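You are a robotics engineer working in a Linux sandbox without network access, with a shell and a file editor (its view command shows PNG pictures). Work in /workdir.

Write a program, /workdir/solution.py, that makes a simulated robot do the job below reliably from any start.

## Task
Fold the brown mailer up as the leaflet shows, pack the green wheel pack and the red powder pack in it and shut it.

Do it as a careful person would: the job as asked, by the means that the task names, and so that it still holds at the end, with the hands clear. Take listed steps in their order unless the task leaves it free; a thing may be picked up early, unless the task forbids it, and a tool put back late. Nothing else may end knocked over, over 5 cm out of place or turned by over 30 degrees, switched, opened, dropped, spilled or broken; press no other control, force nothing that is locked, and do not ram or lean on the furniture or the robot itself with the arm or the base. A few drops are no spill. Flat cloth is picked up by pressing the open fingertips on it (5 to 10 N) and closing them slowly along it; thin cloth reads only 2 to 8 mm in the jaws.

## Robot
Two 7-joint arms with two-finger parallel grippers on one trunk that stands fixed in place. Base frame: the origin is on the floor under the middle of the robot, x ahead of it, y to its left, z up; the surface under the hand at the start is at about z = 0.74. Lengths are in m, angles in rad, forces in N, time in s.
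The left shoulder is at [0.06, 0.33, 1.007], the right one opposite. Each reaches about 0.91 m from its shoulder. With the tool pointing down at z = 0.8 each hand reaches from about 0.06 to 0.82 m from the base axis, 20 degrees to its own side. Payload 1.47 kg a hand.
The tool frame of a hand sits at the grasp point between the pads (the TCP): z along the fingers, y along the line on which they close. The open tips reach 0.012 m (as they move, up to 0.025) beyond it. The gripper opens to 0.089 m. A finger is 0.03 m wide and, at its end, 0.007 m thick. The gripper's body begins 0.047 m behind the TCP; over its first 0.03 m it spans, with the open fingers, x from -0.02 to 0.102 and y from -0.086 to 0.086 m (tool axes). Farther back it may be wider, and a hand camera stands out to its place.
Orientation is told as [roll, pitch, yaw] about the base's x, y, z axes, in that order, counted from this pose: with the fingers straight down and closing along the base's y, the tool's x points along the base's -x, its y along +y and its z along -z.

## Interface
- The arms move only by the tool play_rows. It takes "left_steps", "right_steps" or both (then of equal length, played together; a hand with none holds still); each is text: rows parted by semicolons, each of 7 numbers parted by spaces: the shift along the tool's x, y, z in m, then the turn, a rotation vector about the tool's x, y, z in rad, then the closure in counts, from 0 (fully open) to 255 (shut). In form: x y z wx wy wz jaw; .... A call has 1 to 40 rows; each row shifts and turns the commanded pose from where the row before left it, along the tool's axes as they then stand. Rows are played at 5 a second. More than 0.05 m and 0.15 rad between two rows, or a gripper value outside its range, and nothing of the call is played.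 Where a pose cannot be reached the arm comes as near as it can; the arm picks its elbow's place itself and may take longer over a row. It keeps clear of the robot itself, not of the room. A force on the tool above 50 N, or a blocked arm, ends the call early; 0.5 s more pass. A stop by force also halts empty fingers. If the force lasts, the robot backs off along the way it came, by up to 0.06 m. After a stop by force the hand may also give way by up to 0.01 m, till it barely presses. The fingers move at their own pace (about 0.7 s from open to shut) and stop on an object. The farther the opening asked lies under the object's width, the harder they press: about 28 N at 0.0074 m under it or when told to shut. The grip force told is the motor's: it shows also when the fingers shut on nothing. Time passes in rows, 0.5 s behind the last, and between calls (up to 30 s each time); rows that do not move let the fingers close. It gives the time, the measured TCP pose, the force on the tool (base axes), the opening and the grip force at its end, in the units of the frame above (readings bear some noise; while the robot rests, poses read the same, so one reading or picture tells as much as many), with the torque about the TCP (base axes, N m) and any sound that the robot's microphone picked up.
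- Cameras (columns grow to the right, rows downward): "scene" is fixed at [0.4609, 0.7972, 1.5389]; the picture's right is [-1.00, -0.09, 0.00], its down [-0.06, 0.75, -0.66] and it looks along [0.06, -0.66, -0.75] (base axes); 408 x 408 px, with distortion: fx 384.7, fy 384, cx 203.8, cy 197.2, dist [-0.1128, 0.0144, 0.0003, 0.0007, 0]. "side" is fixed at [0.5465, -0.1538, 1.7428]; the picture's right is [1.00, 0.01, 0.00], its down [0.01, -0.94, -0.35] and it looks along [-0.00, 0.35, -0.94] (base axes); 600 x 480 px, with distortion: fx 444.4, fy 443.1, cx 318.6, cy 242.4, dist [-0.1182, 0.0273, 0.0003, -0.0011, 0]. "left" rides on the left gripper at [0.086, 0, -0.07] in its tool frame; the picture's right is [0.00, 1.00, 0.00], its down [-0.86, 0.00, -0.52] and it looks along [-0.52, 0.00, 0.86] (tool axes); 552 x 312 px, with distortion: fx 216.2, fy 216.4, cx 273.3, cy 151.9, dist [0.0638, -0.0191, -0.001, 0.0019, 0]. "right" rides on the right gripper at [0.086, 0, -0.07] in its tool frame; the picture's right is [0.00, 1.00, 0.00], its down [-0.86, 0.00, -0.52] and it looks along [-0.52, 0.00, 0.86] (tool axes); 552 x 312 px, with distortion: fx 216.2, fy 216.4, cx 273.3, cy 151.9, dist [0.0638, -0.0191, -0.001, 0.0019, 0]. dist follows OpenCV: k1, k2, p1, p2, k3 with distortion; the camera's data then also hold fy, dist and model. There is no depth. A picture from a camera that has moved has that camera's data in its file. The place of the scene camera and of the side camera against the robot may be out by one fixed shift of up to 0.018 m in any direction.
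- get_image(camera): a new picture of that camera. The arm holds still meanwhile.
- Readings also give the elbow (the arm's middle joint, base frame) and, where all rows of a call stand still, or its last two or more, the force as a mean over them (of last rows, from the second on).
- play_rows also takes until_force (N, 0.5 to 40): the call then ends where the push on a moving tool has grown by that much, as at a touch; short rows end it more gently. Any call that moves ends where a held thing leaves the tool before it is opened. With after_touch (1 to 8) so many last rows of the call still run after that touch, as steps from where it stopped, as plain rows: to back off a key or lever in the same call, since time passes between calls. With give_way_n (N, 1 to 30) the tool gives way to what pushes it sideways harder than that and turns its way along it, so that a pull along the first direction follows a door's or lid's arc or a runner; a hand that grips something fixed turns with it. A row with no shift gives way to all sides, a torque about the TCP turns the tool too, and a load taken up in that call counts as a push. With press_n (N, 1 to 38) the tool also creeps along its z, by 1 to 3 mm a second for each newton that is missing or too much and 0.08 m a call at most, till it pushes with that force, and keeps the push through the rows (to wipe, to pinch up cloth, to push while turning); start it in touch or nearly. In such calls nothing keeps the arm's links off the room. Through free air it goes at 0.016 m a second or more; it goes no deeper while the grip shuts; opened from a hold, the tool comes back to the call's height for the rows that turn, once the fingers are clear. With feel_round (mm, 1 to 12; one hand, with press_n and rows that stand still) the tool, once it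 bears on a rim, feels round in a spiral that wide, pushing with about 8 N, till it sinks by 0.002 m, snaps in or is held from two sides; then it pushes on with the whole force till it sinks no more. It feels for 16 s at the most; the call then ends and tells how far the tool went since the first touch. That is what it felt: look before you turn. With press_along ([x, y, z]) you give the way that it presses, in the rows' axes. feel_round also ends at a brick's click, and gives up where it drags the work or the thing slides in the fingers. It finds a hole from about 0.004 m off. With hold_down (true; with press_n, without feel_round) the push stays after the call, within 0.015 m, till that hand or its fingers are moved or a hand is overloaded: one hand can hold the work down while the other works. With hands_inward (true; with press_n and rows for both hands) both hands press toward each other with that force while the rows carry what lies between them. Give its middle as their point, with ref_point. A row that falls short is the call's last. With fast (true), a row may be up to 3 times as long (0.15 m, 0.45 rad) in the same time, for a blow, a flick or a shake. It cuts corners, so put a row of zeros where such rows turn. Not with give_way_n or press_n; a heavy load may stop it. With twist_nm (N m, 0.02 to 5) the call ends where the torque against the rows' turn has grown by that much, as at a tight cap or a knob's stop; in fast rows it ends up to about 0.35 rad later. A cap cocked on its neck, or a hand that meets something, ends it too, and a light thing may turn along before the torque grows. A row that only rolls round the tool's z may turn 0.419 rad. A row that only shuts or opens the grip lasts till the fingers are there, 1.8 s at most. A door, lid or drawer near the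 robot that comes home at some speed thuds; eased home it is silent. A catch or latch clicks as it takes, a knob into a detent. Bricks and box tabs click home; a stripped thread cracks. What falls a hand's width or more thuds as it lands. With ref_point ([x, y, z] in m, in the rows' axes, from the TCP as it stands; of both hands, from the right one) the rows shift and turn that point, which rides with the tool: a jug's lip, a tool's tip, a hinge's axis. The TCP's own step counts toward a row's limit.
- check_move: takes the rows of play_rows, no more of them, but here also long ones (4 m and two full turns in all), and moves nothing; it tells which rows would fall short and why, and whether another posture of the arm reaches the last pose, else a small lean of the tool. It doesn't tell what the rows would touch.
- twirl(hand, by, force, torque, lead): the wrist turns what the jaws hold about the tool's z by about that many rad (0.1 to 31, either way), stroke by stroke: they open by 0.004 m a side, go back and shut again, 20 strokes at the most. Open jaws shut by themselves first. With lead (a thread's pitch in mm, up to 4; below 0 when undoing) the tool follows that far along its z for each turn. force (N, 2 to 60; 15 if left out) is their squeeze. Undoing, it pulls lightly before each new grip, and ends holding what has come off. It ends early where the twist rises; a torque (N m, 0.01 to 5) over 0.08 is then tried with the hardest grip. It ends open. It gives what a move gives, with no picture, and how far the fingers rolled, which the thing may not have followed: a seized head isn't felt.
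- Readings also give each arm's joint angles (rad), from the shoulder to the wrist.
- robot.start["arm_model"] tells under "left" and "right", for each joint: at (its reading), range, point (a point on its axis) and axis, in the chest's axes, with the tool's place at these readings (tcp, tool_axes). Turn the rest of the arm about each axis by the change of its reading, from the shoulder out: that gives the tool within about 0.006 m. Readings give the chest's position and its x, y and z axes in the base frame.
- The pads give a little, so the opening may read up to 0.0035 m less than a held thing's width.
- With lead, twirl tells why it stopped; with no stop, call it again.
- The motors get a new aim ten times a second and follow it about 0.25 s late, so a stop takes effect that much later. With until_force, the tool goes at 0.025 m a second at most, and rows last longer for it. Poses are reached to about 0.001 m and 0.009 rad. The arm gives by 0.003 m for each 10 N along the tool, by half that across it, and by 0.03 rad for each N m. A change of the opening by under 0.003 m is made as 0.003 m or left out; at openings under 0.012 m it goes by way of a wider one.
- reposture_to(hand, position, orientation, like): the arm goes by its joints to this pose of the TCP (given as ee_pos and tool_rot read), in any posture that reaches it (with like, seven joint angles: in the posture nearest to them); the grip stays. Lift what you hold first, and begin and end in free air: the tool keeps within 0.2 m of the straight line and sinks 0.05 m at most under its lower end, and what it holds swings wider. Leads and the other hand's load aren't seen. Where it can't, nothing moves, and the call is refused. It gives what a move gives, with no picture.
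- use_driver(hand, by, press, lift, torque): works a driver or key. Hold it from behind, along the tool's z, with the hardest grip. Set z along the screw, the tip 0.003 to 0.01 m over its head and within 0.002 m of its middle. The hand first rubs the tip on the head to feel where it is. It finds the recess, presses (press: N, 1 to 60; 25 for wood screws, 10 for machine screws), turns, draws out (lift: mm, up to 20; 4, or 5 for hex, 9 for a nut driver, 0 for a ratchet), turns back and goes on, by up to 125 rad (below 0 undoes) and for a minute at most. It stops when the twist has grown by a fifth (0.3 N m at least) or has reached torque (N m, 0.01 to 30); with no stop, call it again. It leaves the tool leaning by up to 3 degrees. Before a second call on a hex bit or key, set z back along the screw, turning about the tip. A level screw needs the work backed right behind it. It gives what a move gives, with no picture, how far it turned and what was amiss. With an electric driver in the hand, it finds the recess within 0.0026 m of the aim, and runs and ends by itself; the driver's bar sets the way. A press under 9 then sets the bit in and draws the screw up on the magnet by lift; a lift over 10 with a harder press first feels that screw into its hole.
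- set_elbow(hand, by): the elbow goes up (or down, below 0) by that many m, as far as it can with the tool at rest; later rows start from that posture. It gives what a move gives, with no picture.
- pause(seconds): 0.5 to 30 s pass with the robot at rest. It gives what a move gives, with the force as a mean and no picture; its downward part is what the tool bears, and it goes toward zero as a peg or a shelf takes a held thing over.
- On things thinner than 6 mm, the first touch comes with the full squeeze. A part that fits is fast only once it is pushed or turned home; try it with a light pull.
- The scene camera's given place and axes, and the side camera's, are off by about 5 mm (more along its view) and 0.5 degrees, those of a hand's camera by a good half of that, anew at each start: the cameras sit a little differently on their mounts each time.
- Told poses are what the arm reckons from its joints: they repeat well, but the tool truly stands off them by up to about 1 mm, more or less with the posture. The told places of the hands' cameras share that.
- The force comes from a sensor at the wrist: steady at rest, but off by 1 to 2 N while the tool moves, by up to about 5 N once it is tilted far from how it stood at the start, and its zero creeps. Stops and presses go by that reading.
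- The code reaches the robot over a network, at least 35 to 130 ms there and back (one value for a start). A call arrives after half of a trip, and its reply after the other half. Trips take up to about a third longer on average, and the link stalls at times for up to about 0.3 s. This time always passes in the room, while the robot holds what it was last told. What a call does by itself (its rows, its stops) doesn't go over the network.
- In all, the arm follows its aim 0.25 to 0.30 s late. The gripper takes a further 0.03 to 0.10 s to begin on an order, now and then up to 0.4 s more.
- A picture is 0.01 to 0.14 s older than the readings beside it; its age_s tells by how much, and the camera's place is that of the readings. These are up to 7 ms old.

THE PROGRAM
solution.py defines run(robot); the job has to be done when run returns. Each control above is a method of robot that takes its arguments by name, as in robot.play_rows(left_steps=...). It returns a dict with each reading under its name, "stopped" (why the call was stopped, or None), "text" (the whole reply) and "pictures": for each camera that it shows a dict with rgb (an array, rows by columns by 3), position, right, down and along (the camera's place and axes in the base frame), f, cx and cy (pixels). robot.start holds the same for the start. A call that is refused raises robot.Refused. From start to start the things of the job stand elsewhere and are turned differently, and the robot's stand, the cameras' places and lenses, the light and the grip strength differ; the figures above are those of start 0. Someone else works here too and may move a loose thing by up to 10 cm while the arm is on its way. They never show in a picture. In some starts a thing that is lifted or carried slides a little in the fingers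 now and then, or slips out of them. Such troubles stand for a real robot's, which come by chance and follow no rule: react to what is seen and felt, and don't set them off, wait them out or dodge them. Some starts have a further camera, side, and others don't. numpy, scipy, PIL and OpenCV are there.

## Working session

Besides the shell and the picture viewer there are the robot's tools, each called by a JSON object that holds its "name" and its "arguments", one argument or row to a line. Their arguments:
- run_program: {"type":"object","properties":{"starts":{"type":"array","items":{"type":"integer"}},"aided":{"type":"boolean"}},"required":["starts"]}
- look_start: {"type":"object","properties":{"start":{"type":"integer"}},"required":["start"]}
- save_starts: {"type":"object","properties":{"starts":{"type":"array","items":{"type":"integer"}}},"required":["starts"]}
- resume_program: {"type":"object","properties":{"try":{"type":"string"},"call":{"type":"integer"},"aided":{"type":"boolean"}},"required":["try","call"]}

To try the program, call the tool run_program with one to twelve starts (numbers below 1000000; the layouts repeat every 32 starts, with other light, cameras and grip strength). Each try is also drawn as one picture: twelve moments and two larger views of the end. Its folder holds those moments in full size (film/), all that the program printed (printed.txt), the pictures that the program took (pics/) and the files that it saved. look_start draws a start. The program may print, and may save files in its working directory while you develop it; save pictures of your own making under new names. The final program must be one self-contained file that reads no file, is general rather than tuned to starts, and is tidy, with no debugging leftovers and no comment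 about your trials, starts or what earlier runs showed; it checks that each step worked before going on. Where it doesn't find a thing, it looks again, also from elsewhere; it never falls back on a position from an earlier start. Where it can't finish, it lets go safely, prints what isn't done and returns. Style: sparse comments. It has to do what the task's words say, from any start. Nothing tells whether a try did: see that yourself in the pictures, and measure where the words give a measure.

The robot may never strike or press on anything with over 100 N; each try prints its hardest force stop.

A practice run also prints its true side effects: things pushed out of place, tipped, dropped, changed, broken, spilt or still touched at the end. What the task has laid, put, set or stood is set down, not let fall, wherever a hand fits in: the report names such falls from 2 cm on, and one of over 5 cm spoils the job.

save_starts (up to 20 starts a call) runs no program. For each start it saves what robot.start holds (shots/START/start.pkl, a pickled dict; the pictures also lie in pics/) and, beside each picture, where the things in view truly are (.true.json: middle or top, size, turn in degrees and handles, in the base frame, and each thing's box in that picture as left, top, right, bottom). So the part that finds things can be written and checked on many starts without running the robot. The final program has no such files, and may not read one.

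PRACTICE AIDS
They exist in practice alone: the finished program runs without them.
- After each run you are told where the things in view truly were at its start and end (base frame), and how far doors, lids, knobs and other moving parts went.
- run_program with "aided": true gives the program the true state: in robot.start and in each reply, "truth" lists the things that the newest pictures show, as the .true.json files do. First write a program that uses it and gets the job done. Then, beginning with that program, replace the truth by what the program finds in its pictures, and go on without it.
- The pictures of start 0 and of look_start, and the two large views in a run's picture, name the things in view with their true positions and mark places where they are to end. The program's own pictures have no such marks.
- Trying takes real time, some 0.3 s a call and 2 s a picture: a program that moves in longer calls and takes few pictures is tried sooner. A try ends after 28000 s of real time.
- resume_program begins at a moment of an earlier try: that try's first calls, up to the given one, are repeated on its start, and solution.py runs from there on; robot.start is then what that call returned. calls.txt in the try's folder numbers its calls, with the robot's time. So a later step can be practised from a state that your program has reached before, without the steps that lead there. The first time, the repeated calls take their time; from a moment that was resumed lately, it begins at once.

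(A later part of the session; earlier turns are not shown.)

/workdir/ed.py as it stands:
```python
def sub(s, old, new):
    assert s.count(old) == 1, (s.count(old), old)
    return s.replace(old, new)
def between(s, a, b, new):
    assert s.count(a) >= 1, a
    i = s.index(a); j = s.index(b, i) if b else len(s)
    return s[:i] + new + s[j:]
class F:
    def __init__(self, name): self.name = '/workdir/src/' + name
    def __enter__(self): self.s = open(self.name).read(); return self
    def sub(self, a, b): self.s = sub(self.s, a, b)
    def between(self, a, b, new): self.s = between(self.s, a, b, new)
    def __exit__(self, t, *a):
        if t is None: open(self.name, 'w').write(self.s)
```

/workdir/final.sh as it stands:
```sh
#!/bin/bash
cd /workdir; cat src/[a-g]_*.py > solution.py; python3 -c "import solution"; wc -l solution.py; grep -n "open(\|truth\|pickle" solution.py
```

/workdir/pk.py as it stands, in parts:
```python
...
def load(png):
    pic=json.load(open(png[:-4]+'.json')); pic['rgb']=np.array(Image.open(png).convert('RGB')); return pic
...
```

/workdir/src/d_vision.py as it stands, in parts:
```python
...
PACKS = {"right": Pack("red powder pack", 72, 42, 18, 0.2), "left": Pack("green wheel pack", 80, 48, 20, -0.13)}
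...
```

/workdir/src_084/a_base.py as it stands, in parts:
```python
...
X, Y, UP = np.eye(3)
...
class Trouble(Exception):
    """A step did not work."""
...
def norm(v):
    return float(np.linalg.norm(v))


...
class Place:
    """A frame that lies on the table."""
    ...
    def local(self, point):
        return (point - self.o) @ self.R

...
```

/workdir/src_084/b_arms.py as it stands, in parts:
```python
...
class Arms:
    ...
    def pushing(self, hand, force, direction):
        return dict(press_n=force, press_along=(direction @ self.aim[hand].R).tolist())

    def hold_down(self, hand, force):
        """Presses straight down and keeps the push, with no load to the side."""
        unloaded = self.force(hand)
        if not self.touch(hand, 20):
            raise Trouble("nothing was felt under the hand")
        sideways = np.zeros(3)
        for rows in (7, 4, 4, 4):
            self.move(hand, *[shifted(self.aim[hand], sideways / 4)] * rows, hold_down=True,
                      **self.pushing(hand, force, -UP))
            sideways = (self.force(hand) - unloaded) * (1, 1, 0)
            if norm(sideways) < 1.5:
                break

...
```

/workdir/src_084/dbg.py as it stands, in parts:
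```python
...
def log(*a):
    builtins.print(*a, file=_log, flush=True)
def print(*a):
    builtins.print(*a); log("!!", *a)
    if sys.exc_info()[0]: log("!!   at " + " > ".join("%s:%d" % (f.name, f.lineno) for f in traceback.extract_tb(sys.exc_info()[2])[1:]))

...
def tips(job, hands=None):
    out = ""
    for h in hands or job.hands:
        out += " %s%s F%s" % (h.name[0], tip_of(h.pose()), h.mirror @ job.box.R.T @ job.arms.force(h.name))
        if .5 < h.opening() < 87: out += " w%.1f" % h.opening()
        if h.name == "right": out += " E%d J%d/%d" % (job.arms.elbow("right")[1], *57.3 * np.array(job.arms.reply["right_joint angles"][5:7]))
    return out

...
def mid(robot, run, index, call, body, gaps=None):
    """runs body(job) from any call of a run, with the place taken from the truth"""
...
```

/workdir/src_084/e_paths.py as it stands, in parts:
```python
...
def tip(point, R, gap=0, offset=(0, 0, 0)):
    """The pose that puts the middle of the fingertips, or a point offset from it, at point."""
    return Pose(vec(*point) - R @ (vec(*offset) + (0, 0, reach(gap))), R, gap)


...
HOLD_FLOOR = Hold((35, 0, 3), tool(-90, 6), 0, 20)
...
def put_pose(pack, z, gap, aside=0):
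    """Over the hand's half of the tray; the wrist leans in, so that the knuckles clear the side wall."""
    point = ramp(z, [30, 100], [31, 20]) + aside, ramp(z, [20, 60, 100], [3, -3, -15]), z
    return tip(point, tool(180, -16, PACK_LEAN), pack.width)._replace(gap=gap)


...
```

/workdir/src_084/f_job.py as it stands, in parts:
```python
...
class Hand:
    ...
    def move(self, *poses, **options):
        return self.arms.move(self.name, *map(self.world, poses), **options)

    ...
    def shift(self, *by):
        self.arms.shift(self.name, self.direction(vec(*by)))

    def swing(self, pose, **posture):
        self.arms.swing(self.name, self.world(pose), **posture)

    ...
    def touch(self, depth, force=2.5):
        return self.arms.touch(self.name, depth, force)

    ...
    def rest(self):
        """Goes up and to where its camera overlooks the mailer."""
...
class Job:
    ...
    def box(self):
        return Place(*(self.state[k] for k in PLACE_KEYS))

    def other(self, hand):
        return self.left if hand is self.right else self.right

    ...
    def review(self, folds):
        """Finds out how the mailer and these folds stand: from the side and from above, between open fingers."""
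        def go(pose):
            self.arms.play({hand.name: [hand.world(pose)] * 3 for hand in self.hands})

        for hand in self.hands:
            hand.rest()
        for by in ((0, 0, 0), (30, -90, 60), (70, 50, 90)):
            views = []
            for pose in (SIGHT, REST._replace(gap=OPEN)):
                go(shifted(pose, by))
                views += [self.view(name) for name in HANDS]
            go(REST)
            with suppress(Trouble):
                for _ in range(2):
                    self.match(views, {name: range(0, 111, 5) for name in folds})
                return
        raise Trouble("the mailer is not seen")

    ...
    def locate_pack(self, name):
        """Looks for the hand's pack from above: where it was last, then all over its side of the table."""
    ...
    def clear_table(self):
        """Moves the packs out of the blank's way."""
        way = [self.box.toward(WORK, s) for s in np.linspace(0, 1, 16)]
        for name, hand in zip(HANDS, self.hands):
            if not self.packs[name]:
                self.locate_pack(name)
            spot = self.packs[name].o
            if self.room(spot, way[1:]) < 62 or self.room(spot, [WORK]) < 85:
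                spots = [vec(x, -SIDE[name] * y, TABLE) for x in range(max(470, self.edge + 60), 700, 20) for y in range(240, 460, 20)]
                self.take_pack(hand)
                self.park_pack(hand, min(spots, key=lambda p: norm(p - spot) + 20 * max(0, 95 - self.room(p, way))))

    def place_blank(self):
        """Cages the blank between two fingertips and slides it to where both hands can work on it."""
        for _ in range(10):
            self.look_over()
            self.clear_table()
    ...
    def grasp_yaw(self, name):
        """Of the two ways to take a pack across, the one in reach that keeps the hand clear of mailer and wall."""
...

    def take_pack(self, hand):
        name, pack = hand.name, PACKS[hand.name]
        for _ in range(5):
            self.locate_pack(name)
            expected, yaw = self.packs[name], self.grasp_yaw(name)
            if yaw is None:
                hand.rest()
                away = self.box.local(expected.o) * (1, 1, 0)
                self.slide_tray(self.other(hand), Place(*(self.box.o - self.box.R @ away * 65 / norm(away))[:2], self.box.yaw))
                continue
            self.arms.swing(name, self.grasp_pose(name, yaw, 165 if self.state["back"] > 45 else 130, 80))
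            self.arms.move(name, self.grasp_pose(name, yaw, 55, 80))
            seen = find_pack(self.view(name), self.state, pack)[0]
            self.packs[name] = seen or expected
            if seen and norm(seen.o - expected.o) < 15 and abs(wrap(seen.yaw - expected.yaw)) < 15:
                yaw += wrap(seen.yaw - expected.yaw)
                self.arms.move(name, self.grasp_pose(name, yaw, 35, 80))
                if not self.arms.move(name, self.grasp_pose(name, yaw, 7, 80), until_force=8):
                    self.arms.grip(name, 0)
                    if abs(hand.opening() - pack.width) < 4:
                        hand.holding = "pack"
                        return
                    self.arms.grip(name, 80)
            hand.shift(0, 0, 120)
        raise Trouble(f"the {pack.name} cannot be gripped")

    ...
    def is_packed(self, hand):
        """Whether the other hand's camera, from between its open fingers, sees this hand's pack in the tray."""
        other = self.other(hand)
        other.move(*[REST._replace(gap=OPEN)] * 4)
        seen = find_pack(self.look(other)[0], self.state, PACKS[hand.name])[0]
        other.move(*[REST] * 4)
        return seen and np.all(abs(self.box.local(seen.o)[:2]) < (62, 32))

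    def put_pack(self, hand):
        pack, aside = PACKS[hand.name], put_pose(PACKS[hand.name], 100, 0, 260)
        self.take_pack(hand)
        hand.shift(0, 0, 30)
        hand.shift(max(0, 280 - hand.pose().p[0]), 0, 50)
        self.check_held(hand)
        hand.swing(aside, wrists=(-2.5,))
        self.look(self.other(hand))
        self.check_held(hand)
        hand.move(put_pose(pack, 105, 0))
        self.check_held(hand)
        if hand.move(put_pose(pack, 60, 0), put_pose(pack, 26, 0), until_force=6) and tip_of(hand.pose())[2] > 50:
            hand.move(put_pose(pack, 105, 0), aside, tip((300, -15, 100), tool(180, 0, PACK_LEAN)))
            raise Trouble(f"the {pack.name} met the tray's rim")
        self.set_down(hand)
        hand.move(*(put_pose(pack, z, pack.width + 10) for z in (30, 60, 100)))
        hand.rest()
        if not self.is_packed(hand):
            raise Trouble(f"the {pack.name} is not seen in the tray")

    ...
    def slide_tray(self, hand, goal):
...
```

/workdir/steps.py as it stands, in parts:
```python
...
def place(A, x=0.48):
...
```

```bash
cd /workdir && sed -n 84,126p runs/084_start18/log.txt | cut -c1-210; sed -n '/== 3/,/== 4/p' runs/084_start82/log.txt | cut -c1-210;  sed -n '/== 3/,/== 4/p' runs/084_start50/log.txt | cut -c1-210
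```

```text
   . c102 t220 swing r[269.8 -19.7 170.8] F[0.5 0.7 0.1] E-329 J56/14
   . c103 t223 swing r[270.1 -19.7 170.5] F[ 0.3  0.3 -0.1] E-326 J56/92
   . c104 t224 n1 l[169.9   0.3   4.1] F[ 0.  -2.2 18.9] w66.9 r[130.1 -19.9 190. ] F[0.1 0.5 0.2] E-311 J58/110 | e(-0.0 -0.4 0.2) F77 B78
 L10 c105 t224 r ag1.00/67 at(486 1 -90) e(-1.5 2.0 -0.6) | F80/77 B79/78 L1/1
== 3 fold the left back ear c105 t224 g[-288.4  206.6   10. ] y127 r[277.5 143.4   9. ] y70
  >> c106 ['stopped in row 3 (left hand): the held thing left the tool; the commanded pose is now the measured one']
   . c107 t228 n6 l[130.5 -19.9 189.7] F[-0.3 -0.2  0.3] r[131.8 -20.2 190.2] F[0.3 0.4 0. ] E-312 J58/110 | e(-1.6 2.0 -0.7) B78
   . c107 t228 n2 l[130.5 -19.9 189.7] F[-0.3 -0.2  0.3] r[131.8 -20.2 190.2] F[0.3 0.4 0. ] E-312 J58/110 | e(-1.6 2.0 -0.7) B78
   . c108 t229 swing r[ 62.3   0.1 149.9] F[-0.  -0.3 -0.6] E-285 J51/115
   . c109 t231 n2 l[130.5 -19.9 189.9] F[0.1 0.  0.2] r[34.3  0.2 14.2] F[0.  0.4 0. ] E-242 J32/116 | e(-1.8 2.0 -0.6) F77 B78
   . c110 t233 n1 STOP l[130.5 -19.8 189.8] F[0.  0.  0.3] r[34.3  0.1  4.8] F[0.  0.3 0.4] E-239 J31/116 | e(-1.6 2.0 -0.6) F77 B78
   . c111 t235 n7 l[130.5 -20.1 190.1] F[ 0.  -0.1  0.5] r[34.   1.1  4.2] F[ 4.2 -6.5 19.1] E-238 J31/116 | e(-1.1 1.1 -0.7) F77 B78
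   . c112 t236 n4 l[130.5 -20.1 190. ] F[ 0.3 -0.1  0.4] r[33.9  1.1  4.2] F[ 2.6 -4.7 19.2] E-238 J30/116 | e(-1.1 1.1 -0.7) F77 B78
   . c113 t238 n4 l[130.5 -20.1 190. ] F[0.2 0.1 0.2] r[33.9  1.2  4.2] F[ 1.9 -3.8 19.8] E-238 J30/116 | e(-0.9 1.0 -0.6) F77 B78
   . c114 t239 n4 l[130.5 -20.1 190. ] F[-0.1 -0.1  0.2] r[33.8  1.1  4.2] F[ 0.9 -0.5 19.7] E-239 J29/116 | e(-0.9 1.0 -0.6) F77 B78
 L11 c115 t239 l ag1.00/67 at(485 -0 -89) e(0.6 0.2 0.3) | F80/77 B78/78
   . c117 t248 n27 l[64.2 30.  15.9] F[ 0.7 -0.3  0.6] r[32.4  1.4  4.2] F[ 0.8 -0.3 19.4] E-239 J29/116 | e(0.5 0.1 0.3) F77 B77 lbe141
   . c119 t261 n6 l[103.8  34.4  23.6] F[-0.4 -0.   0.3] r[32.3  1.5  4.2] F[ 1.1 -0.5 19.6] E-239 J29/116 | e(0.5 0.1 0.3) F77 B74 lbe84
   . c120 t263 n2 l[186.3  80.4 125.8] F[ 0.  -0.4  0.5] r[32.4  1.5  4.2] F[ 0.8 -0.1 19.1] E-239 J29/116 | e(0.6 0.2 0.3) F77 B74 lbe84
 L12 c122 t265 l ag1.00/84 at(484 -0 -89) e(0.5 -1.0 -0.0) | F80/77 B74/74 lbe80/84
== 4 fold the left front ear c122 t265 g[-287.6  211.7   10. ] y126 r[277.6 142.5   9. ] y69
 L13 c123 t265 l ag1.00/82 at(484 -0 -89) e(0.3 -1.4 -0.2) | F80/77 B74/74
   . c125 t273 n27 l[ 65.2 -28.2  17.6] F[1.  0.4 0.8] r[32.7  3.4  4.2] F[ 1.  -0.5 19.6] E-239 J29/116 | e(0.2 -1.5 -0.2) F77 B74 lfe143 lbe84
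   . c127 t285 n6 l[105.4 -31.8  20.9] F[0.4 0.  0.2] r[32.7  3.4  4.2] F[ 1.2 -0.5 19.8] E-239 J29/116 | e(0.4 -1.5 -0.2) F75 B74 lfe85 lbe84
   . c128 t286 n1 l[155.2 -31.6  81.4] F[ 0.3 -0.3  0.8] r[32.7  3.4  4.2] F[ 0.9 -0.5 19.3] E-239 J29/116 | e(0.4 -1.5 -0.2) F75 B74 lfe85 lbe84
   . c129 t288 n2 l[131.2 -19.9 190.5] F[ 0.3  0.9 -0.1] r[32.6  3.4  4.2] F[ 0.2 -0.3 19.4] E-239 J29/116 | e(0.3 -1.4 -0.2) F75 B74 lfe85 lbe84
 L14 c130 t288 l ag1.00/84 at(484 -0 -89) e(0.6 -1.3 -0.1) | F80/75 B74/74 lfe80/85
== 5 fold the right back ear c130 t288 g[-288.   211.6   10. ] y126 r[277.3 143.2   9. ] y69
   . c131 t290 n2 l[130.7 -19.7 189.6] F[-0.   0.1  0.2] r[132.2 -22.1 177.2] F[ 0.6  0.1 -0.5] E-315 J57/110 | e(-0.0 -0.3 -0.1) B73 lfe85 lbe84
   . c133 t293 n2 l[35.  -0.3 14.1] F[0.3 0.  0.8] r[131.8 -22.2 177.5] F[0.1 0.3 0. ] E-315 J57/110 | e(0.1 -0.4 0.1) F75 B74 lfe85 lbe84
   . c134 t295 n1 STOP l[34.7  0.   4.7] F[-0.3  0.3  0.7] r[131.8 -22.1 177.5] F[0.2 0.4 0. ] E-315 J57/110 | e(-0.0 -0.5 0.1) F75 B74 lfe85 lbe84
   . c135 t297 n7 l[34.1  1.2  4.1] F[ 3.8 -7.4 20.8] r[131.8 -22.5 177.7] F[ 0.1  0.4 -0.1] E-315 J57/110 | e(-0.7 -2.4 -0.2) F75 B74 lfe85 lbe84
   . c136 t298 n4 l[34.1  1.2  4.2] F[ 2.3 -4.3 19.2] r[131.8 -22.4 177.6] F[0.1 0.4 0. ] E-315 J57/110 | e(-0.7 -2.4 -0.2) F75 B74 lfe85 lbe84
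   . c137 t300 n4 l[34.   1.3  4.2] F[ 1.9 -2.5 19.6] r[131.8 -22.4 177.6] F[0.1 0.3 0. ] E-315 J57/110 | e(-0.7 -2.4 -0.2) F75 B74 lfe85 lbe84
   . c138 t301 n4 l[34.   1.3  4.2] F[ 0.8 -1.8 20.7] r[131.8 -22.4 177.6] F[ 0.2  0.5 -0.1] E-315 J57/110 | e(-0.7 -2.4 -0.2) F75 B74 lfe85 lbe84
 L15 c139 t301 r ag0.88/66 at(487 0 -90) e(-1.4 1.0 -0.5) | F80/75 B74/74
   . c140 t304 swing r[186.7  81.6 123.3] F[ 0.1 -0.4 -0.1] E-198 J78/51
   . c141 t311 n27 l[33.3 -2.2  4.2] F[ 0.9 -1.6 20.7] r[64.1 31.6 16.7] F[ 2.1  0.2 -0.6] E-142 J28/36 | e(-1.4 1.2 -0.4) F75 B75 lfe85 lbe84 rbe144
   . c143 t323 n6 l[33.3 -2.1  4.2] F[ 0.9 -1.7 21.2] r[104.   35.5  25.4] F[ 1.6  0.4 -1.7] E-166 J42/9 | e(-1.4 1.1 -0.4) F75 B73 lfe85 lbe84 rbe85
   . c144 t325 n2 l[33.3 -2.1  4.2] F[ 0.9 -1.5 21. ] r[186.9  81.5 124.1] F[-0.1 -0.4  0. ] E-205 J77/51 | e(-1.5 0.9 -0.5) F75 B73 lfe85 lbe84 rbe85
   . c145 t327 swing r[129.6 -20.8 189.6] F[0.3 0.1 0.1] E-318 J58/112
 L16 c146 t327 r ag0.85/73 at(486 0 -89) e(-1.5 0.1 -0.3) | F80/75 B73/73 rbe80/85
== 6 fold the right front ear c146 t327 g[-287.7  208.5   10. ] y126 r[277.7 141.3   9. ] y69
== 3 fold the left back ear c105 t236 g[-286.5  211.5   10. ] y126 r[278.5 141.1   9. ] y69
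  >> c106 ['stopped in row 3 (left hand): the held thing left the tool; the commanded pose is now the measured one']
   . c107 t240 n6 l[130.9 -19.9 190. ] F[ 0.4  0.3 -0.3] r[131.6 -19.2 190.2] F[0.  0.3 0. ] E-312 J58/109 | e(-1.0 1.4 -0.4) B78
   . c107 t240 n2 l[130.9 -19.9 190. ] F[ 0.4  0.3 -0.3] r[131.6 -19.2 190.2] F[0.  0.3 0. ] E-312 J58/109 | e(-1.0 1.4 -0.4) B78
   . c108 t241 swing r[ 63.6   0.3 149.7] F[-0.1  0.4  0. ] E-285 J52/115
   . c109 t243 n2 l[130.1 -20.  190.1] F[0.4 0.4 0.2] r[34.5 -0.  14.6] F[0.  0.2 0.3] E-243 J32/116 | e(-1.3 1.4 -0.4) F77 B78
   . c110 t245 n1 STOP l[130.1 -20.  190.1] F[0.3 0.3 0.2] r[34.8  0.3  4.8] F[-0.1  0.4  0.6] E-240 J31/116 | e(-1.1 0.9 -0.3) F77 B78
   . c111 t247 n7 l[130.1 -20.4 190.4] F[0.3 0.4 0.2] r[34.2  1.1  4. ] F[ 3.3 -7.  20.5] E-238 J31/116 | e(-0.5 0.6 -0.5) F77 B78
   . c112 t249 n4 l[130.1 -20.4 190.4] F[0.4 0.3 0.1] r[34.2  1.1  4.1] F[ 2.7 -5.  20.9] E-238 J30/116 | e(-0.3 0.6 -0.5) F77 B78
   . c113 t250 n4 l[130.1 -20.4 190.3] F[0.3 0.4 0.1] r[34.2  1.1  4.1] F[ 2.2 -3.1 20. ] E-240 J30/116 | e(-0.3 0.6 -0.5) F77 B78
   . c114 t252 n4 l[130.2 -20.3 190.3] F[0.4 0.4 0.1] r[34.2  1.1  4.1] F[ 0.6 -2.  20.6] E-240 J30/116 | e(-0.3 0.6 -0.5) F77 B77
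 L11 c115 t252 l ag0.89/67 at(484 -1 -88) e(0.8 0.2 0.2) | F80/77 B77/77
   . c117 t261 n27 l[65.1 31.1 15.6] F[ 0.9 -0.9  0.2] r[33.1  1.2  4.1] F[ 0.3 -2.1 20.9] E-240 J30/116 | e(0.7 0.1 0.4) F77 B76 lbe141
   . c119 t274 n6 l[103.3  34.1  24.5] F[ 0.  -0.5 -0.1] r[33.1  1.3  4.1] F[ 0.4 -1.5 20. ] E-240 J30/116 | e(0.7 -0.3 0.3) F77 B74 lbe84
   . c120 t275 n2 l[186.2  80.6 125.2] F[ 0.2 -0.2 -0.2] r[33.1  1.4  4.1] F[ 0.3 -1.1 19.8] E-240 J30/116 | e(0.8 -0.6 0.5) F77 B74 lbe84
 L12 c122 t278 l ag0.99/87 at(483 -1 -89) e(0.9 -1.7 0.1) | F80/77 B73/74 lbe81/84
== 4 fold the left front ear c122 t278 g[-286.3  214.8   10. ] y126 r[278.2 140.6   9. ] y69
== 3 fold the left back ear c105 t236 g[-290.4  205.7   10. ] y127 r[275.4 141.7   9. ] y70
  >> c106 ['stopped in row 3 (left hand): the held thing left the tool; the commanded pose is now the measured one']
   . c107 t240 n6 l[130.5 -20.2 189.5] F[ 0.6 -0.1 -0.4] r[130.  -20.8 189.7] F[ 0.5  0.2 -0.3] E-310 J58/110 | e(-0.9 2.7 -0.8) B79 L3
   . c107 t240 n2 l[130.5 -20.2 189.5] F[ 0.6 -0.1 -0.4] r[130.  -20.8 189.7] F[ 0.5  0.2 -0.3] E-310 J58/110 | e(-0.9 2.7 -0.8) B79 L3
   . c108 t241 swing r[ 62.3  -0.1 149.5] F[ 0.1  0.1 -0.7] E-286 J52/115
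   . c109 t243 n2 l[130.5 -20.2 189.5] F[ 0.3 -0.1 -0.2] r[35.   0.2 13.4] F[0.  0.3 0. ] E-242 J32/115 | e(-0.8 2.4 -0.6) F77 B78 L3
   . c110 t245 n1 STOP l[130.6 -20.1 189.5] F[ 0.4 -0.2 -0.3] r[34.6  0.6  4.9] F[-0.2  0.5  0.1] E-240 J31/115 | e(-0.9 2.1 -0.9) F77 B78 L3
   . c111 t247 n7 l[130.5 -20.5 189.7] F[ 0.6  0.  -0.3] r[34.2  1.5  4.2] F[ 4.  -7.1 20.3] E-239 J31/116 | e(-0.6 1.5 -0.7) F77 B78 L3
   . c112 t248 n4 l[130.5 -20.5 189.7] F[ 0.6 -0.2 -0.4] r[34.1  1.5  4.3] F[ 3.4 -3.8 19.9] E-239 J30/116 | e(-0.6 1.5 -0.7) F77 B78 L3
   . c113 t250 n4 l[130.5 -20.5 189.7] F[ 0.5 -0.1 -0.3] r[34.1  1.5  4.3] F[ 2.2 -2.5 19.2] E-239 J30/115 | e(-0.6 1.5 -0.7) F77 B78 L3
   . c114 t252 n4 l[130.6 -20.5 189.7] F[ 0.4  0.  -0.1] r[34.1  1.6  4.3] F[ 1.1 -1.9 20.1] E-240 J30/115 | e(-0.5 1.5 -0.7) F77 B78 L3
 L11 c115 t252 l ag1.00/67 at(487 -1 -89) e(-0.9 1.3 0.2) | F80/77 B79/78
   . c117 t261 n27 l[63.6 29.9 16. ] F[ 0.8 -0.9  0.1] r[34.6  1.4  4.3] F[ 1.1 -1.8 20. ] E-240 J30/115 | e(-0.7 1.3 0.1) F77 B76 lbe143
   . c119 t274 n6 l[103.5  34.2  23.3] F[ 0.6 -0.1 -0.2] r[34.6  1.5  4.3] F[ 0.9 -1.5 19.8] E-240 J30/115 | e(-0.7 1.0 0.1) F77 B74 lbe84
   . c120 t276 n2 l[187.2  80.5 124.9] F[ 1.1 -0.1 -0.4] r[34.6  1.5  4.3] F[ 1.2 -1.5 19.8] E-238 J30/115 | e(-0.9 0.9 0.1) F77 B74 L2 lbe84
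 L12 c122 t278 l ag1.00/83 at(486 -0 -89) e(-1.1 -0.3 -0.2) | F80/77 B74/74 lbe80/84
== 4 fold the left front ear c122 t278 g[-287.8  209.9   10. ] y126 r[277.4 140.7   9. ] y69
```

```bash
cd /workdir && python - <<'EOF'
from ed import F
with F('f_job.py') as f:
    f.sub('''            self.locate_pack(name)
            expected, yaw = self.packs[name], self.grasp_yaw(name)
            if yaw is None:
                hand.rest()
                away = self.box.local(expected.o) * (1, 1, 0)
                self.slide_tray(self.other(hand), Place(*(self.box.o - self.box.R @ away * 65 / norm(away))[:2], self.box.yaw))
                continue
''','''            self.locate_pack(name)
            if self.in_tray(self.packs[name]):
                return
            expected, yaw = self.packs[name], self.grasp_yaw(name)
            if yaw is None:
                hand.rest()
                away = (self.box.o - expected.o)[:2]
                goal = np.clip(self.box.o[:2] + away * 65 / norm(away), (self.edge + 38, -90), (570, 90))
                self.slide_tray(self.other(hand), Place(*goal, self.box.yaw))
                continue
''')
    f.sub('''    def take_pack(self, hand):
''','''    def in_tray(self, place):
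        return place is not None and np.all(abs(self.box.local(place.o)[:2]) < (66, 38))

    def take_pack(self, hand):
        """Grips the hand's pack, unless it is found in the tray. Slides the tray aside if that is in the way."""
''')
    f.sub('''        return seen and np.all(abs(self.box.local(seen.o)[:2]) < (62, 32))
''','''        return self.in_tray(seen)
''')
    f.sub('''        pack, aside = PACKS[hand.name], put_pose(PACKS[hand.name], 100, 0, 260)
        self.take_pack(hand)
''','''        pack, aside = PACKS[hand.name], put_pose(PACKS[hand.name], 100, 0, 260)
''')
    f.sub('''        hand.rest()
        if not self.is_packed(hand):
            raise Trouble(f"the {pack.name} is not seen in the tray")

    def pack(self, hand):
        if not self.is_packed(hand):
            self.put_pack(hand)
''','''        hand.rest()
        if not self.is_packed(hand):
            raise Trouble(f"the {pack.name} is not seen in the tray")

    def pack(self, hand):
        if not self.is_packed(hand):
            self.take_pack(hand)
        if hand.holding:
            self.put_pack(hand)
        hand.rest()
''')
EOF
cat > exp/x30.py <<'EOF'


def run(robot):
    def body(job):
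        arms = job.arms
        def peak(tag):
            log("PK", tag, [l for l in arms.reply["text"].split("\n") if "hardest" in l or "press" in l], tips(job, [job.right]))
        job.left.rest()
        hand = job.right
        for shares in ((0.3, 0.65, 1), (0.4, 1), (1,), (0.3, 0.65, 1), (0.4, 1), (1,)):
            hold = HOLD_FLOOR; x, y, z = hold.point
            hand.rest(); hand.swing(tip((x / 2 + 45, y, 150), hold.R))
            hand.move(*(tip((x, y, height), hold.R, hold.gap) for height in (max(100, z + 30), z + 11)))
            arms.touch("right", 20); peak("touch")
            for s in shares:
                arms.move("right", *[arms.aim["right"]] * (7 if s == 1 else 4), hold_down=True, **arms.pushing("right", 20 * s, -UP)); peak(s)
            hand.shift(0, 0, 120)
    mid(robot, "084_start18", 3, 105, body, gaps=dict(left=64, right=0))
EOF
./x.sh exp/x30.py; cat last.sh lg.sh
```

```text
#!/bin/bash
ls -d /workdir/runs/*/ | sort -V | tail -1
#!/bin/bash
# lg.sh [run-prefix] : log without the per-move lines
d=${1:+$(ls -d /workdir/runs/$1*/)}; d=${d:-$(/workdir/last.sh)}
for x in $d; do echo "#### $x"; grep -v '^   \. ' $x/log.txt | cut -c1-220; done
```

{"name": "resume_program", "arguments": {
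  "try": "084_start18",
  "call": 105,
  "aided": true
}}

```text
start 18: the program ran to its end; ended at 298 s after 43 calls; force stops 0; side effects: none; picture: runs/086_start18/film.png
truly, at the start (base frame, m): brown mailer middle [0.581, 0.054, 0.741], turned -88.0 degrees; green wheel pack middle [0.692, 0.29, 0.75], turned 37.0 degrees; brown mailer inside top [0.585, 0.054, 0.743], turned -88.0 degrees; red powder pack middle [0.63, -0.276, 0.749], turned -20.0 degrees; brown mailer left inner wall middle [0.576, 0.238, 0.741], turned to 0.0 degrees (shut 90.0, open 0.0); brown mailer left wall top middle [0.577, 0.204, 0.741], turned to 0.0 degrees (shut 90.0, open 0.0); brown mailer left outer wall middle [0.578, 0.169, 0.741], turned to -0.0 degrees (shut 90.0, open 0.0); brown mailer left front ear middle [0.494, 0.156, 0.741], turned to -0.0 degrees (shut 90.0, open 0.0); brown mailer left back ear middle [0.663, 0.16, 0.741], turned to 0.0 degrees (shut 90.0, open 0.0); brown mailer left lid wing middle [0.748, 0.154, 0.741], turned to 0.0 degrees (shut 90.0, open 0.0); brown mailer front wall middle [0.496, 0.052, 0.741], turned to 0.0 degrees (shut 90.0, open 0.0); brown mailer back wall middle [0.667, 0.056, 0.741], turned to -0.0 degrees (shut 90.0, open 0.0); brown mailer lid middle [0.751, 0.059, 0.741], turned to -0.0 degrees (shut 90.0, open 0.0)
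truly, at the end (base frame, m): brown mailer middle [0.49, 0.003, 0.741], turned -89.0 degrees; green wheel pack middle [0.692, 0.29, 0.75], turned 37.0 degrees; brown mailer inside top [0.494, 0.003, 0.743], turned -89.0 degrees; red powder pack middle [0.63, -0.276, 0.749], turned -20.0 degrees; brown mailer lid middle [0.572, 0.004, 0.854], turned to 0.9 degrees (shut 90.0, open 0.0); brown mailer right lid wing middle [0.572, -0.091, 0.854], turned to 1.4 degrees (shut 90.0, open 0.0); brown mailer tuck flap middle [0.59, 0.004, 0.932], turned to -0.0 degrees (shut 90.0, open 0.0); brown mailer front wall middle [0.429, 0.002, 0.772], turned to 77.0 degrees (shut 90.0, open 0.0); brown mailer back wall middle [0.552, 0.004, 0.772], turned to 75.8 degrees (shut 90.0, open 0.0); brown mailer right front ear middle [0.431, -0.101, 0.771], turned to 0.0 degrees (shut 90.0, open 0.0); brown mailer right back ear middle [0.553, -0.1, 0.771], turned to -1.4 degrees (shut 90.0, open 0.0); brown mailer left lid wing middle [0.571, 0.099, 0.854], turned to 0.0 degrees (shut 90.0, open 0.0); brown mailer right outer wall middle [0.491, -0.112, 0.742], turned to 0.0 degrees (shut 90.0, open 0.0); brown mailer right wall top middle [0.492, -0.147, 0.742], turned to 0.0 degrees (shut 90.0, open 0.0); brown mailer left front ear middle [0.428, 0.106, 0.771], turned to -1.2 degrees (shut 90.0, open 0.0); brown mailer left back ear middle [0.551, 0.108, 0.771], turned to -1.4 degrees (shut 90.0, open 0.0)
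truly, parts that move: brown mailer left inner wall turns from 90 (shut) to 0 (open) degrees: 0 at the start, 0 to 0.5 on the way, 0.4 at the end; brown mailer left wall top turns from 90 (shut) to 0 (open) degrees: 0 at the start, -0.5 to 0 on the way, -0.5 at the end; brown mailer left outer wall turns from 90 (shut) to 0 (open) degrees: -0 at the start, -0 to 0.2 on the way, 0.2 at the end; brown mailer left front ear turns from 90 (shut) to 0 (open) degrees: -0 at the start, -3.3 to -0 on the way, -1.2 at the end; brown mailer left back ear turns from 90 (shut) to 0 (open) degrees: 0 at the start, -1.6 to 0 on the way, -1.4 at the end; brown mailer left lid wing turns from 90 (shut) to 0 (open) degrees: 0 at the start, 0 to 0 on the way, 0 at the end; brown mailer front wall turns from 90 (shut) to 0 (open) degrees: 0 at the start, -1.6 to 130.5 on the way, 77 at the end; brown mailer back wall turns from 90 (shut) to 0 (open) degrees: -0 at the start, -0 to 78.3 on the way, 75.8 at the end
```

```bash
cd /workdir && D=$(ls -d runs/086*); grep -E "PK|>>|END" $D/log.txt | cut -c1-260
```

```text
  >> c106 ['stopped in row 3 (left hand): the held thing left the tool; the commanded pose is now the measured one']
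PK touch []  r[35.1 -0.3  4.5] F[ 0.2 -0.1  0.4] E-239 J31/115
PK 0.3 ['right_still pressing with: 6']  r[34.9 -0.1  4.2] F[ 1.7 -2.4  6.3] E-239 J31/115
PK 0.65 ['right_still pressing with: 13']  r[34.7  0.5  4.1] F[ 2.3 -4.1 13.1] E-239 J31/115
PK 1 ['right_still pressing with: 20']  r[34.7  0.7  4. ] F[ 4.  -6.8 19.4] E-238 J31/116
PK touch []  r[35.5 -0.   4.8] F[0.  0.1 0.4] E-241 J30/115
PK 0.4 ['right_still pressing with: 8']  r[35.3  0.3  4.4] F[ 1.9 -3.2  9.3] E-240 J30/115
PK 1 ['right_still pressing with: 20']  r[35.1  0.7  4. ] F[ 4.  -6.9 19.4] E-239 J30/116
PK touch []  r[35.5 -0.   4.8] F[0.1 0.5 0.4] E-241 J30/115
PK 1 ['right_still pressing with: 20']  r[34.7  1.8  4. ] F[ 3.5 -5.3 19.8] E-239 J30/116
PK touch []  r[34.9  0.2  4.7] F[0.2 0.2 0.3] E-241 J30/115
PK 0.3 ['right_still pressing with: 6']  r[34.7  0.3  4.4] F[ 1.8 -2.3  6.4] E-240 J31/115
PK 0.65 ['right_still pressing with: 13']  r[34.5  0.7  4.2] F[ 2.4 -3.9 13.1] E-239 J30/115
PK 1 ['right_still pressing with: 20']  r[34.5  1.   4. ] F[ 4.5 -7.7 21.3] E-239 J31/116
PK touch []  r[35.8  0.3  4.6] F[0.2 0.5 0.5] E-241 J30/115
PK 0.4 ['right_still pressing with: 8']  r[34.8  2.1  4.5] F[ 0.5 -0.9  8.6] E-240 J30/116
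PK 1 ['right_still pressing with: 20']  r[34.7  2.2  4.2] F[ 3.3 -5.7 20.3] E-240 J30/116
PK touch []  r[34.6  0.3  4.8] F[0.6 0.3 0.3] E-241 J30/116
PK 1 ['right_still pressing with: 20']  r[33.7  1.9  4. ] F[ 3.8 -6.1 20.2] E-239 J30/116
== END c148 t298 done | e(3.5 -6.0 -0.0) F77 B76 g[-287.5  211.8   10. ] y126 r[277.7 142.3   9. ] y69
```

```bash
cd /workdir && python - <<'EOF'
from ed import F
with F('b_arms.py') as f:
    f.sub('''        sideways = np.zeros(3)
        for rows in (7, 4, 4, 4):
''','''        self.move(hand, *[self.aim[hand]] * 4, hold_down=True, **self.pushing(hand, 0.4 * force, -UP))
        sideways = np.zeros(3)
        for rows in (7, 4, 4, 4):
''')
EOF
cat > exp/x31.py <<'EOF'


def run(robot):
    def body(job):
        job.is_packed = lambda hand: False
        for hand in job.hands:
            job.pack(hand); log("PK", hand.name, job.box.local(job.packs[hand.name].o), hand.holding)
    mid(robot, "084_start74", 13, CALL, body, gaps=dict(left=0, right=0))
EOF
C=$(python -c "import pickle;print(pickle.load(open('runs/084_start74/job13.pkl','rb'))['calls'])"); echo $C; sed -i "s/CALL/$C/" exp/x31.py; ./x.sh exp/x31.py
```

```text
276
```

{"name": "resume_program", "arguments": {
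  "try": "084_start74",
  "call": 276,
  "aided": true
}}

```text
start 74: the program ran to its end; ended at 671 s after 18 calls; force stops 0; side effects: none; picture: runs/087_start74/film.png
truly, at the start (base frame, m): brown mailer middle [0.477, 0.003, 0.741], turned -64.0 degrees; green wheel pack middle [0.59, 0.267, 0.75], turned -136.0 degrees; brown mailer inside top [0.481, 0.005, 0.743], turned -64.0 degrees; red powder pack middle [0.553, -0.345, 0.749], turned 46.0 degrees; brown mailer right inner wall middle [0.557, -0.163, 0.741], turned to 0.0 degrees (shut 90.0, open 0.0); brown mailer right wall top middle [0.542, -0.132, 0.741], turned to 0.0 degrees (shut 90.0, open 0.0); brown mailer left wall top middle [0.412, 0.138, 0.741], turned to 0.0 degrees (shut 90.0, open 0.0); brown mailer left inner wall middle [0.398, 0.169, 0.741], turned to 0.0 degrees (shut 90.0, open 0.0); brown mailer left outer wall middle [0.427, 0.107, 0.741], turned to -0.0 degrees (shut 90.0, open 0.0); brown mailer right outer wall middle [0.527, -0.101, 0.741], turned to -0.0 degrees (shut 90.0, open 0.0); brown mailer left back ear middle [0.508, 0.133, 0.741], turned to 0.0 degrees (shut 90.0, open 0.0); brown mailer right front ear middle [0.446, -0.127, 0.741], turned to -0.0 degrees (shut 90.0, open 0.0); brown mailer left front ear middle [0.357, 0.06, 0.741], turned to -0.0 degrees (shut 90.0, open 0.0); brown mailer right back ear middle [0.598, -0.054, 0.741], turned to 0.0 degrees (shut 90.0, open 0.0); brown mailer left lid wing middle [0.589, 0.162, 0.741], turned to 0.0 degrees (shut 90.0, open 0.0); brown mailer back wall middle [0.554, 0.04, 0.741], turned to -0.0 degrees (shut 90.0, open 0.0)
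truly, at the end (base frame, m): brown mailer middle [0.493, 0.001, 0.741], turned -86.0 degrees; green wheel pack middle [0.492, 0.032, 0.753], turned 8.0 degrees; brown mailer inside top [0.497, 0.001, 0.743], turned -86.0 degrees; red powder pack middle [0.496, -0.036, 0.752], turned 0.0 degrees; brown mailer right lid wing middle [0.554, -0.091, 0.857], turned to 1.1 degrees (shut 90.0, open 0.0); brown mailer left lid wing middle [0.542, 0.099, 0.857], turned to 0.0 degrees (shut 90.0, open 0.0); brown mailer tuck flap middle [0.549, 0.004, 0.937], turned to -0.0 degrees (shut 90.0, open 0.0); brown mailer right wall top middle [0.499, -0.08, 0.805], turned to 81.9 degrees (shut 90.0, open 0.0); brown mailer left wall top middle [0.488, 0.081, 0.805], turned to 80.3 degrees (shut 90.0, open 0.0); brown mailer lid middle [0.548, 0.004, 0.857], turned to 0.4 degrees (shut 90.0, open 0.0); brown mailer right outer wall middle [0.499, -0.083, 0.773], turned to 89.6 degrees (shut 90.0, open 0.0); brown mailer right inner wall middle [0.499, -0.076, 0.774], turned to 97.4 degrees (shut 90.0, open 0.0); brown mailer left outer wall middle [0.488, 0.084, 0.773], turned to 89.6 degrees (shut 90.0, open 0.0); brown mailer left inner wall middle [0.488, 0.077, 0.775], turned to 99.0 degrees (shut 90.0, open 0.0); brown mailer right front ear middle [0.468, -0.081, 0.772], turned to 89.5 degrees (shut 90.0, open 0.0); brown mailer left front ear middle [0.458, 0.078, 0.772], turned to 89.5 degrees (shut 90.0, open 0.0)
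truly, parts that move: brown mailer right inner wall turns from 90 (shut) to 0 (open) degrees: 0 at the start, 0 to 109.2 on the way, 97.4 at the end; brown mailer right wall top turns from 90 (shut) to 0 (open) degrees: 0 at the start, 0 to 81.9 on the way, 81.9 at the end; brown mailer left wall top turns from 90 (shut) to 0 (open) degrees: 0 at the start, -0.5 to 80.3 on the way, 80.3 at the end; brown mailer left inner wall turns from 90 (shut) to 0 (open) degrees: 0 at the start, 0 to 104.4 on the way, 99 at the end; brown mailer left outer wall turns from 90 (shut) to 0 (open) degrees: -0 at the start, -0 to 90.4 on the way, 89.6 at the end; brown mailer right outer wall turns from 90 (shut) to 0 (open) degrees: -0 at the start, -0 to 90.4 on the way, 89.6 at the end; brown mailer left back ear turns from 90 (shut) to 0 (open) degrees: 0 at the start, -1.6 to 141.1 on the way, 89.5 at the end; brown mailer right front ear turns from 90 (shut) to 0 (open) degrees: -0 at the start, -0 to 143.5 on the way, 89.5 at the end
```

```bash
cd /workdir && D=$(ls -d runs/087*); cat $D/log.txt | cut -c1-220
```

```text
== 13 experiment c276 t627 g[-30.8  -0.2  13. ] y94 r[37.3 -0.4 12. ] y86
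 P c278 g e(9 -50 -4) s463 true(492 32 753 y8 t0)
   . c279 t635 n1 l[260.6  64.5 180.3] F[ 0.  -0.3  0.2] r[129.4 -20.4 189.6] F[-0.  -0.3  0.4] E-309 J59/107 | e(-0.1 0.0 -0.0) F89 B89 lt80 rfe90 rbe90 ro90 rt82 ri97
   . c282 t645 n1 l[130.7 -19.3 189.7] F[-0.1 -0.3  0.3] r[129.4 -20.4 189.6] F[-0.3 -0.7  0.1] E-309 J59/107 | e(-0.0 -0.0 0.0) B89 lfe90 lo90 lt80 li99 rfe90 ro90 rt82 ri97
PK left [19.  6.  0.] None
   . c283 t647 swing r[343.9 -13.1 180.5] F[-0.  -0.5  0. ] E-315 J58/175
   . c285 t655 swing r[306.8 -63.9 180.3] F[-0.  -0.3  0.5] E-336 J58/-176
   . c287 t657 swing r[318.5 105.6 180.1] F[-0.1 -0.6  0.2] E-338 J64/-174
   . c289 t660 swing r[128.3 -51.2 249.6] F[-0.1 -0.9 -0.1] E-322 J70/-152
 P c290 r e(4 3 0) s338 true(496 -36 752 y0 t0)
   . c291 t662 n1 l[130.8 -19.5 189.7] F[ 0.1 -0.6  0.1] r[128.1 -51.2 249.8] F[ 0.  -0.8  0.3] E-322 J70/-152 | e(0.1 -0.1 0.0) F89 B89 lfe90 lbe90 lo90 lt80 li99 rt82
   . c292 t663 swing r[270.1 -20.1 169.7] F[-0.1 -0.4  0.1] E-329 J57/-171
   . c293 t669 swing r[270.1 -19.8 170.2] F[-0.2 -0.5  0.1] E-327 J56/89
   . c294 t671 n1 l[131.  -19.5 189.7] F[-0.   0.1  0.4] r[129.  -20.  189.1] F[ 0.1 -0.2  0.1] E-310 J59/107 | e(-0.0 -0.0 0.0) B89 lfe90 lo90 lt80 li99 rfe90 ro90 rt82 ri97
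PK right [34.3  4.8  0. ] None
== END c294 t671 done | e(-0.0 -0.0 0.0) B89 lfe90 lo90 lt80 li99 rfe90 ro90 rt82 ri97 g[-31.4   0.8  13. ] y94 r[36.8  0.2 12. ] y86
```

```bash
cd /workdir && cp -r src src_088 && ./final.sh
```

```text
1535 solution.py
```

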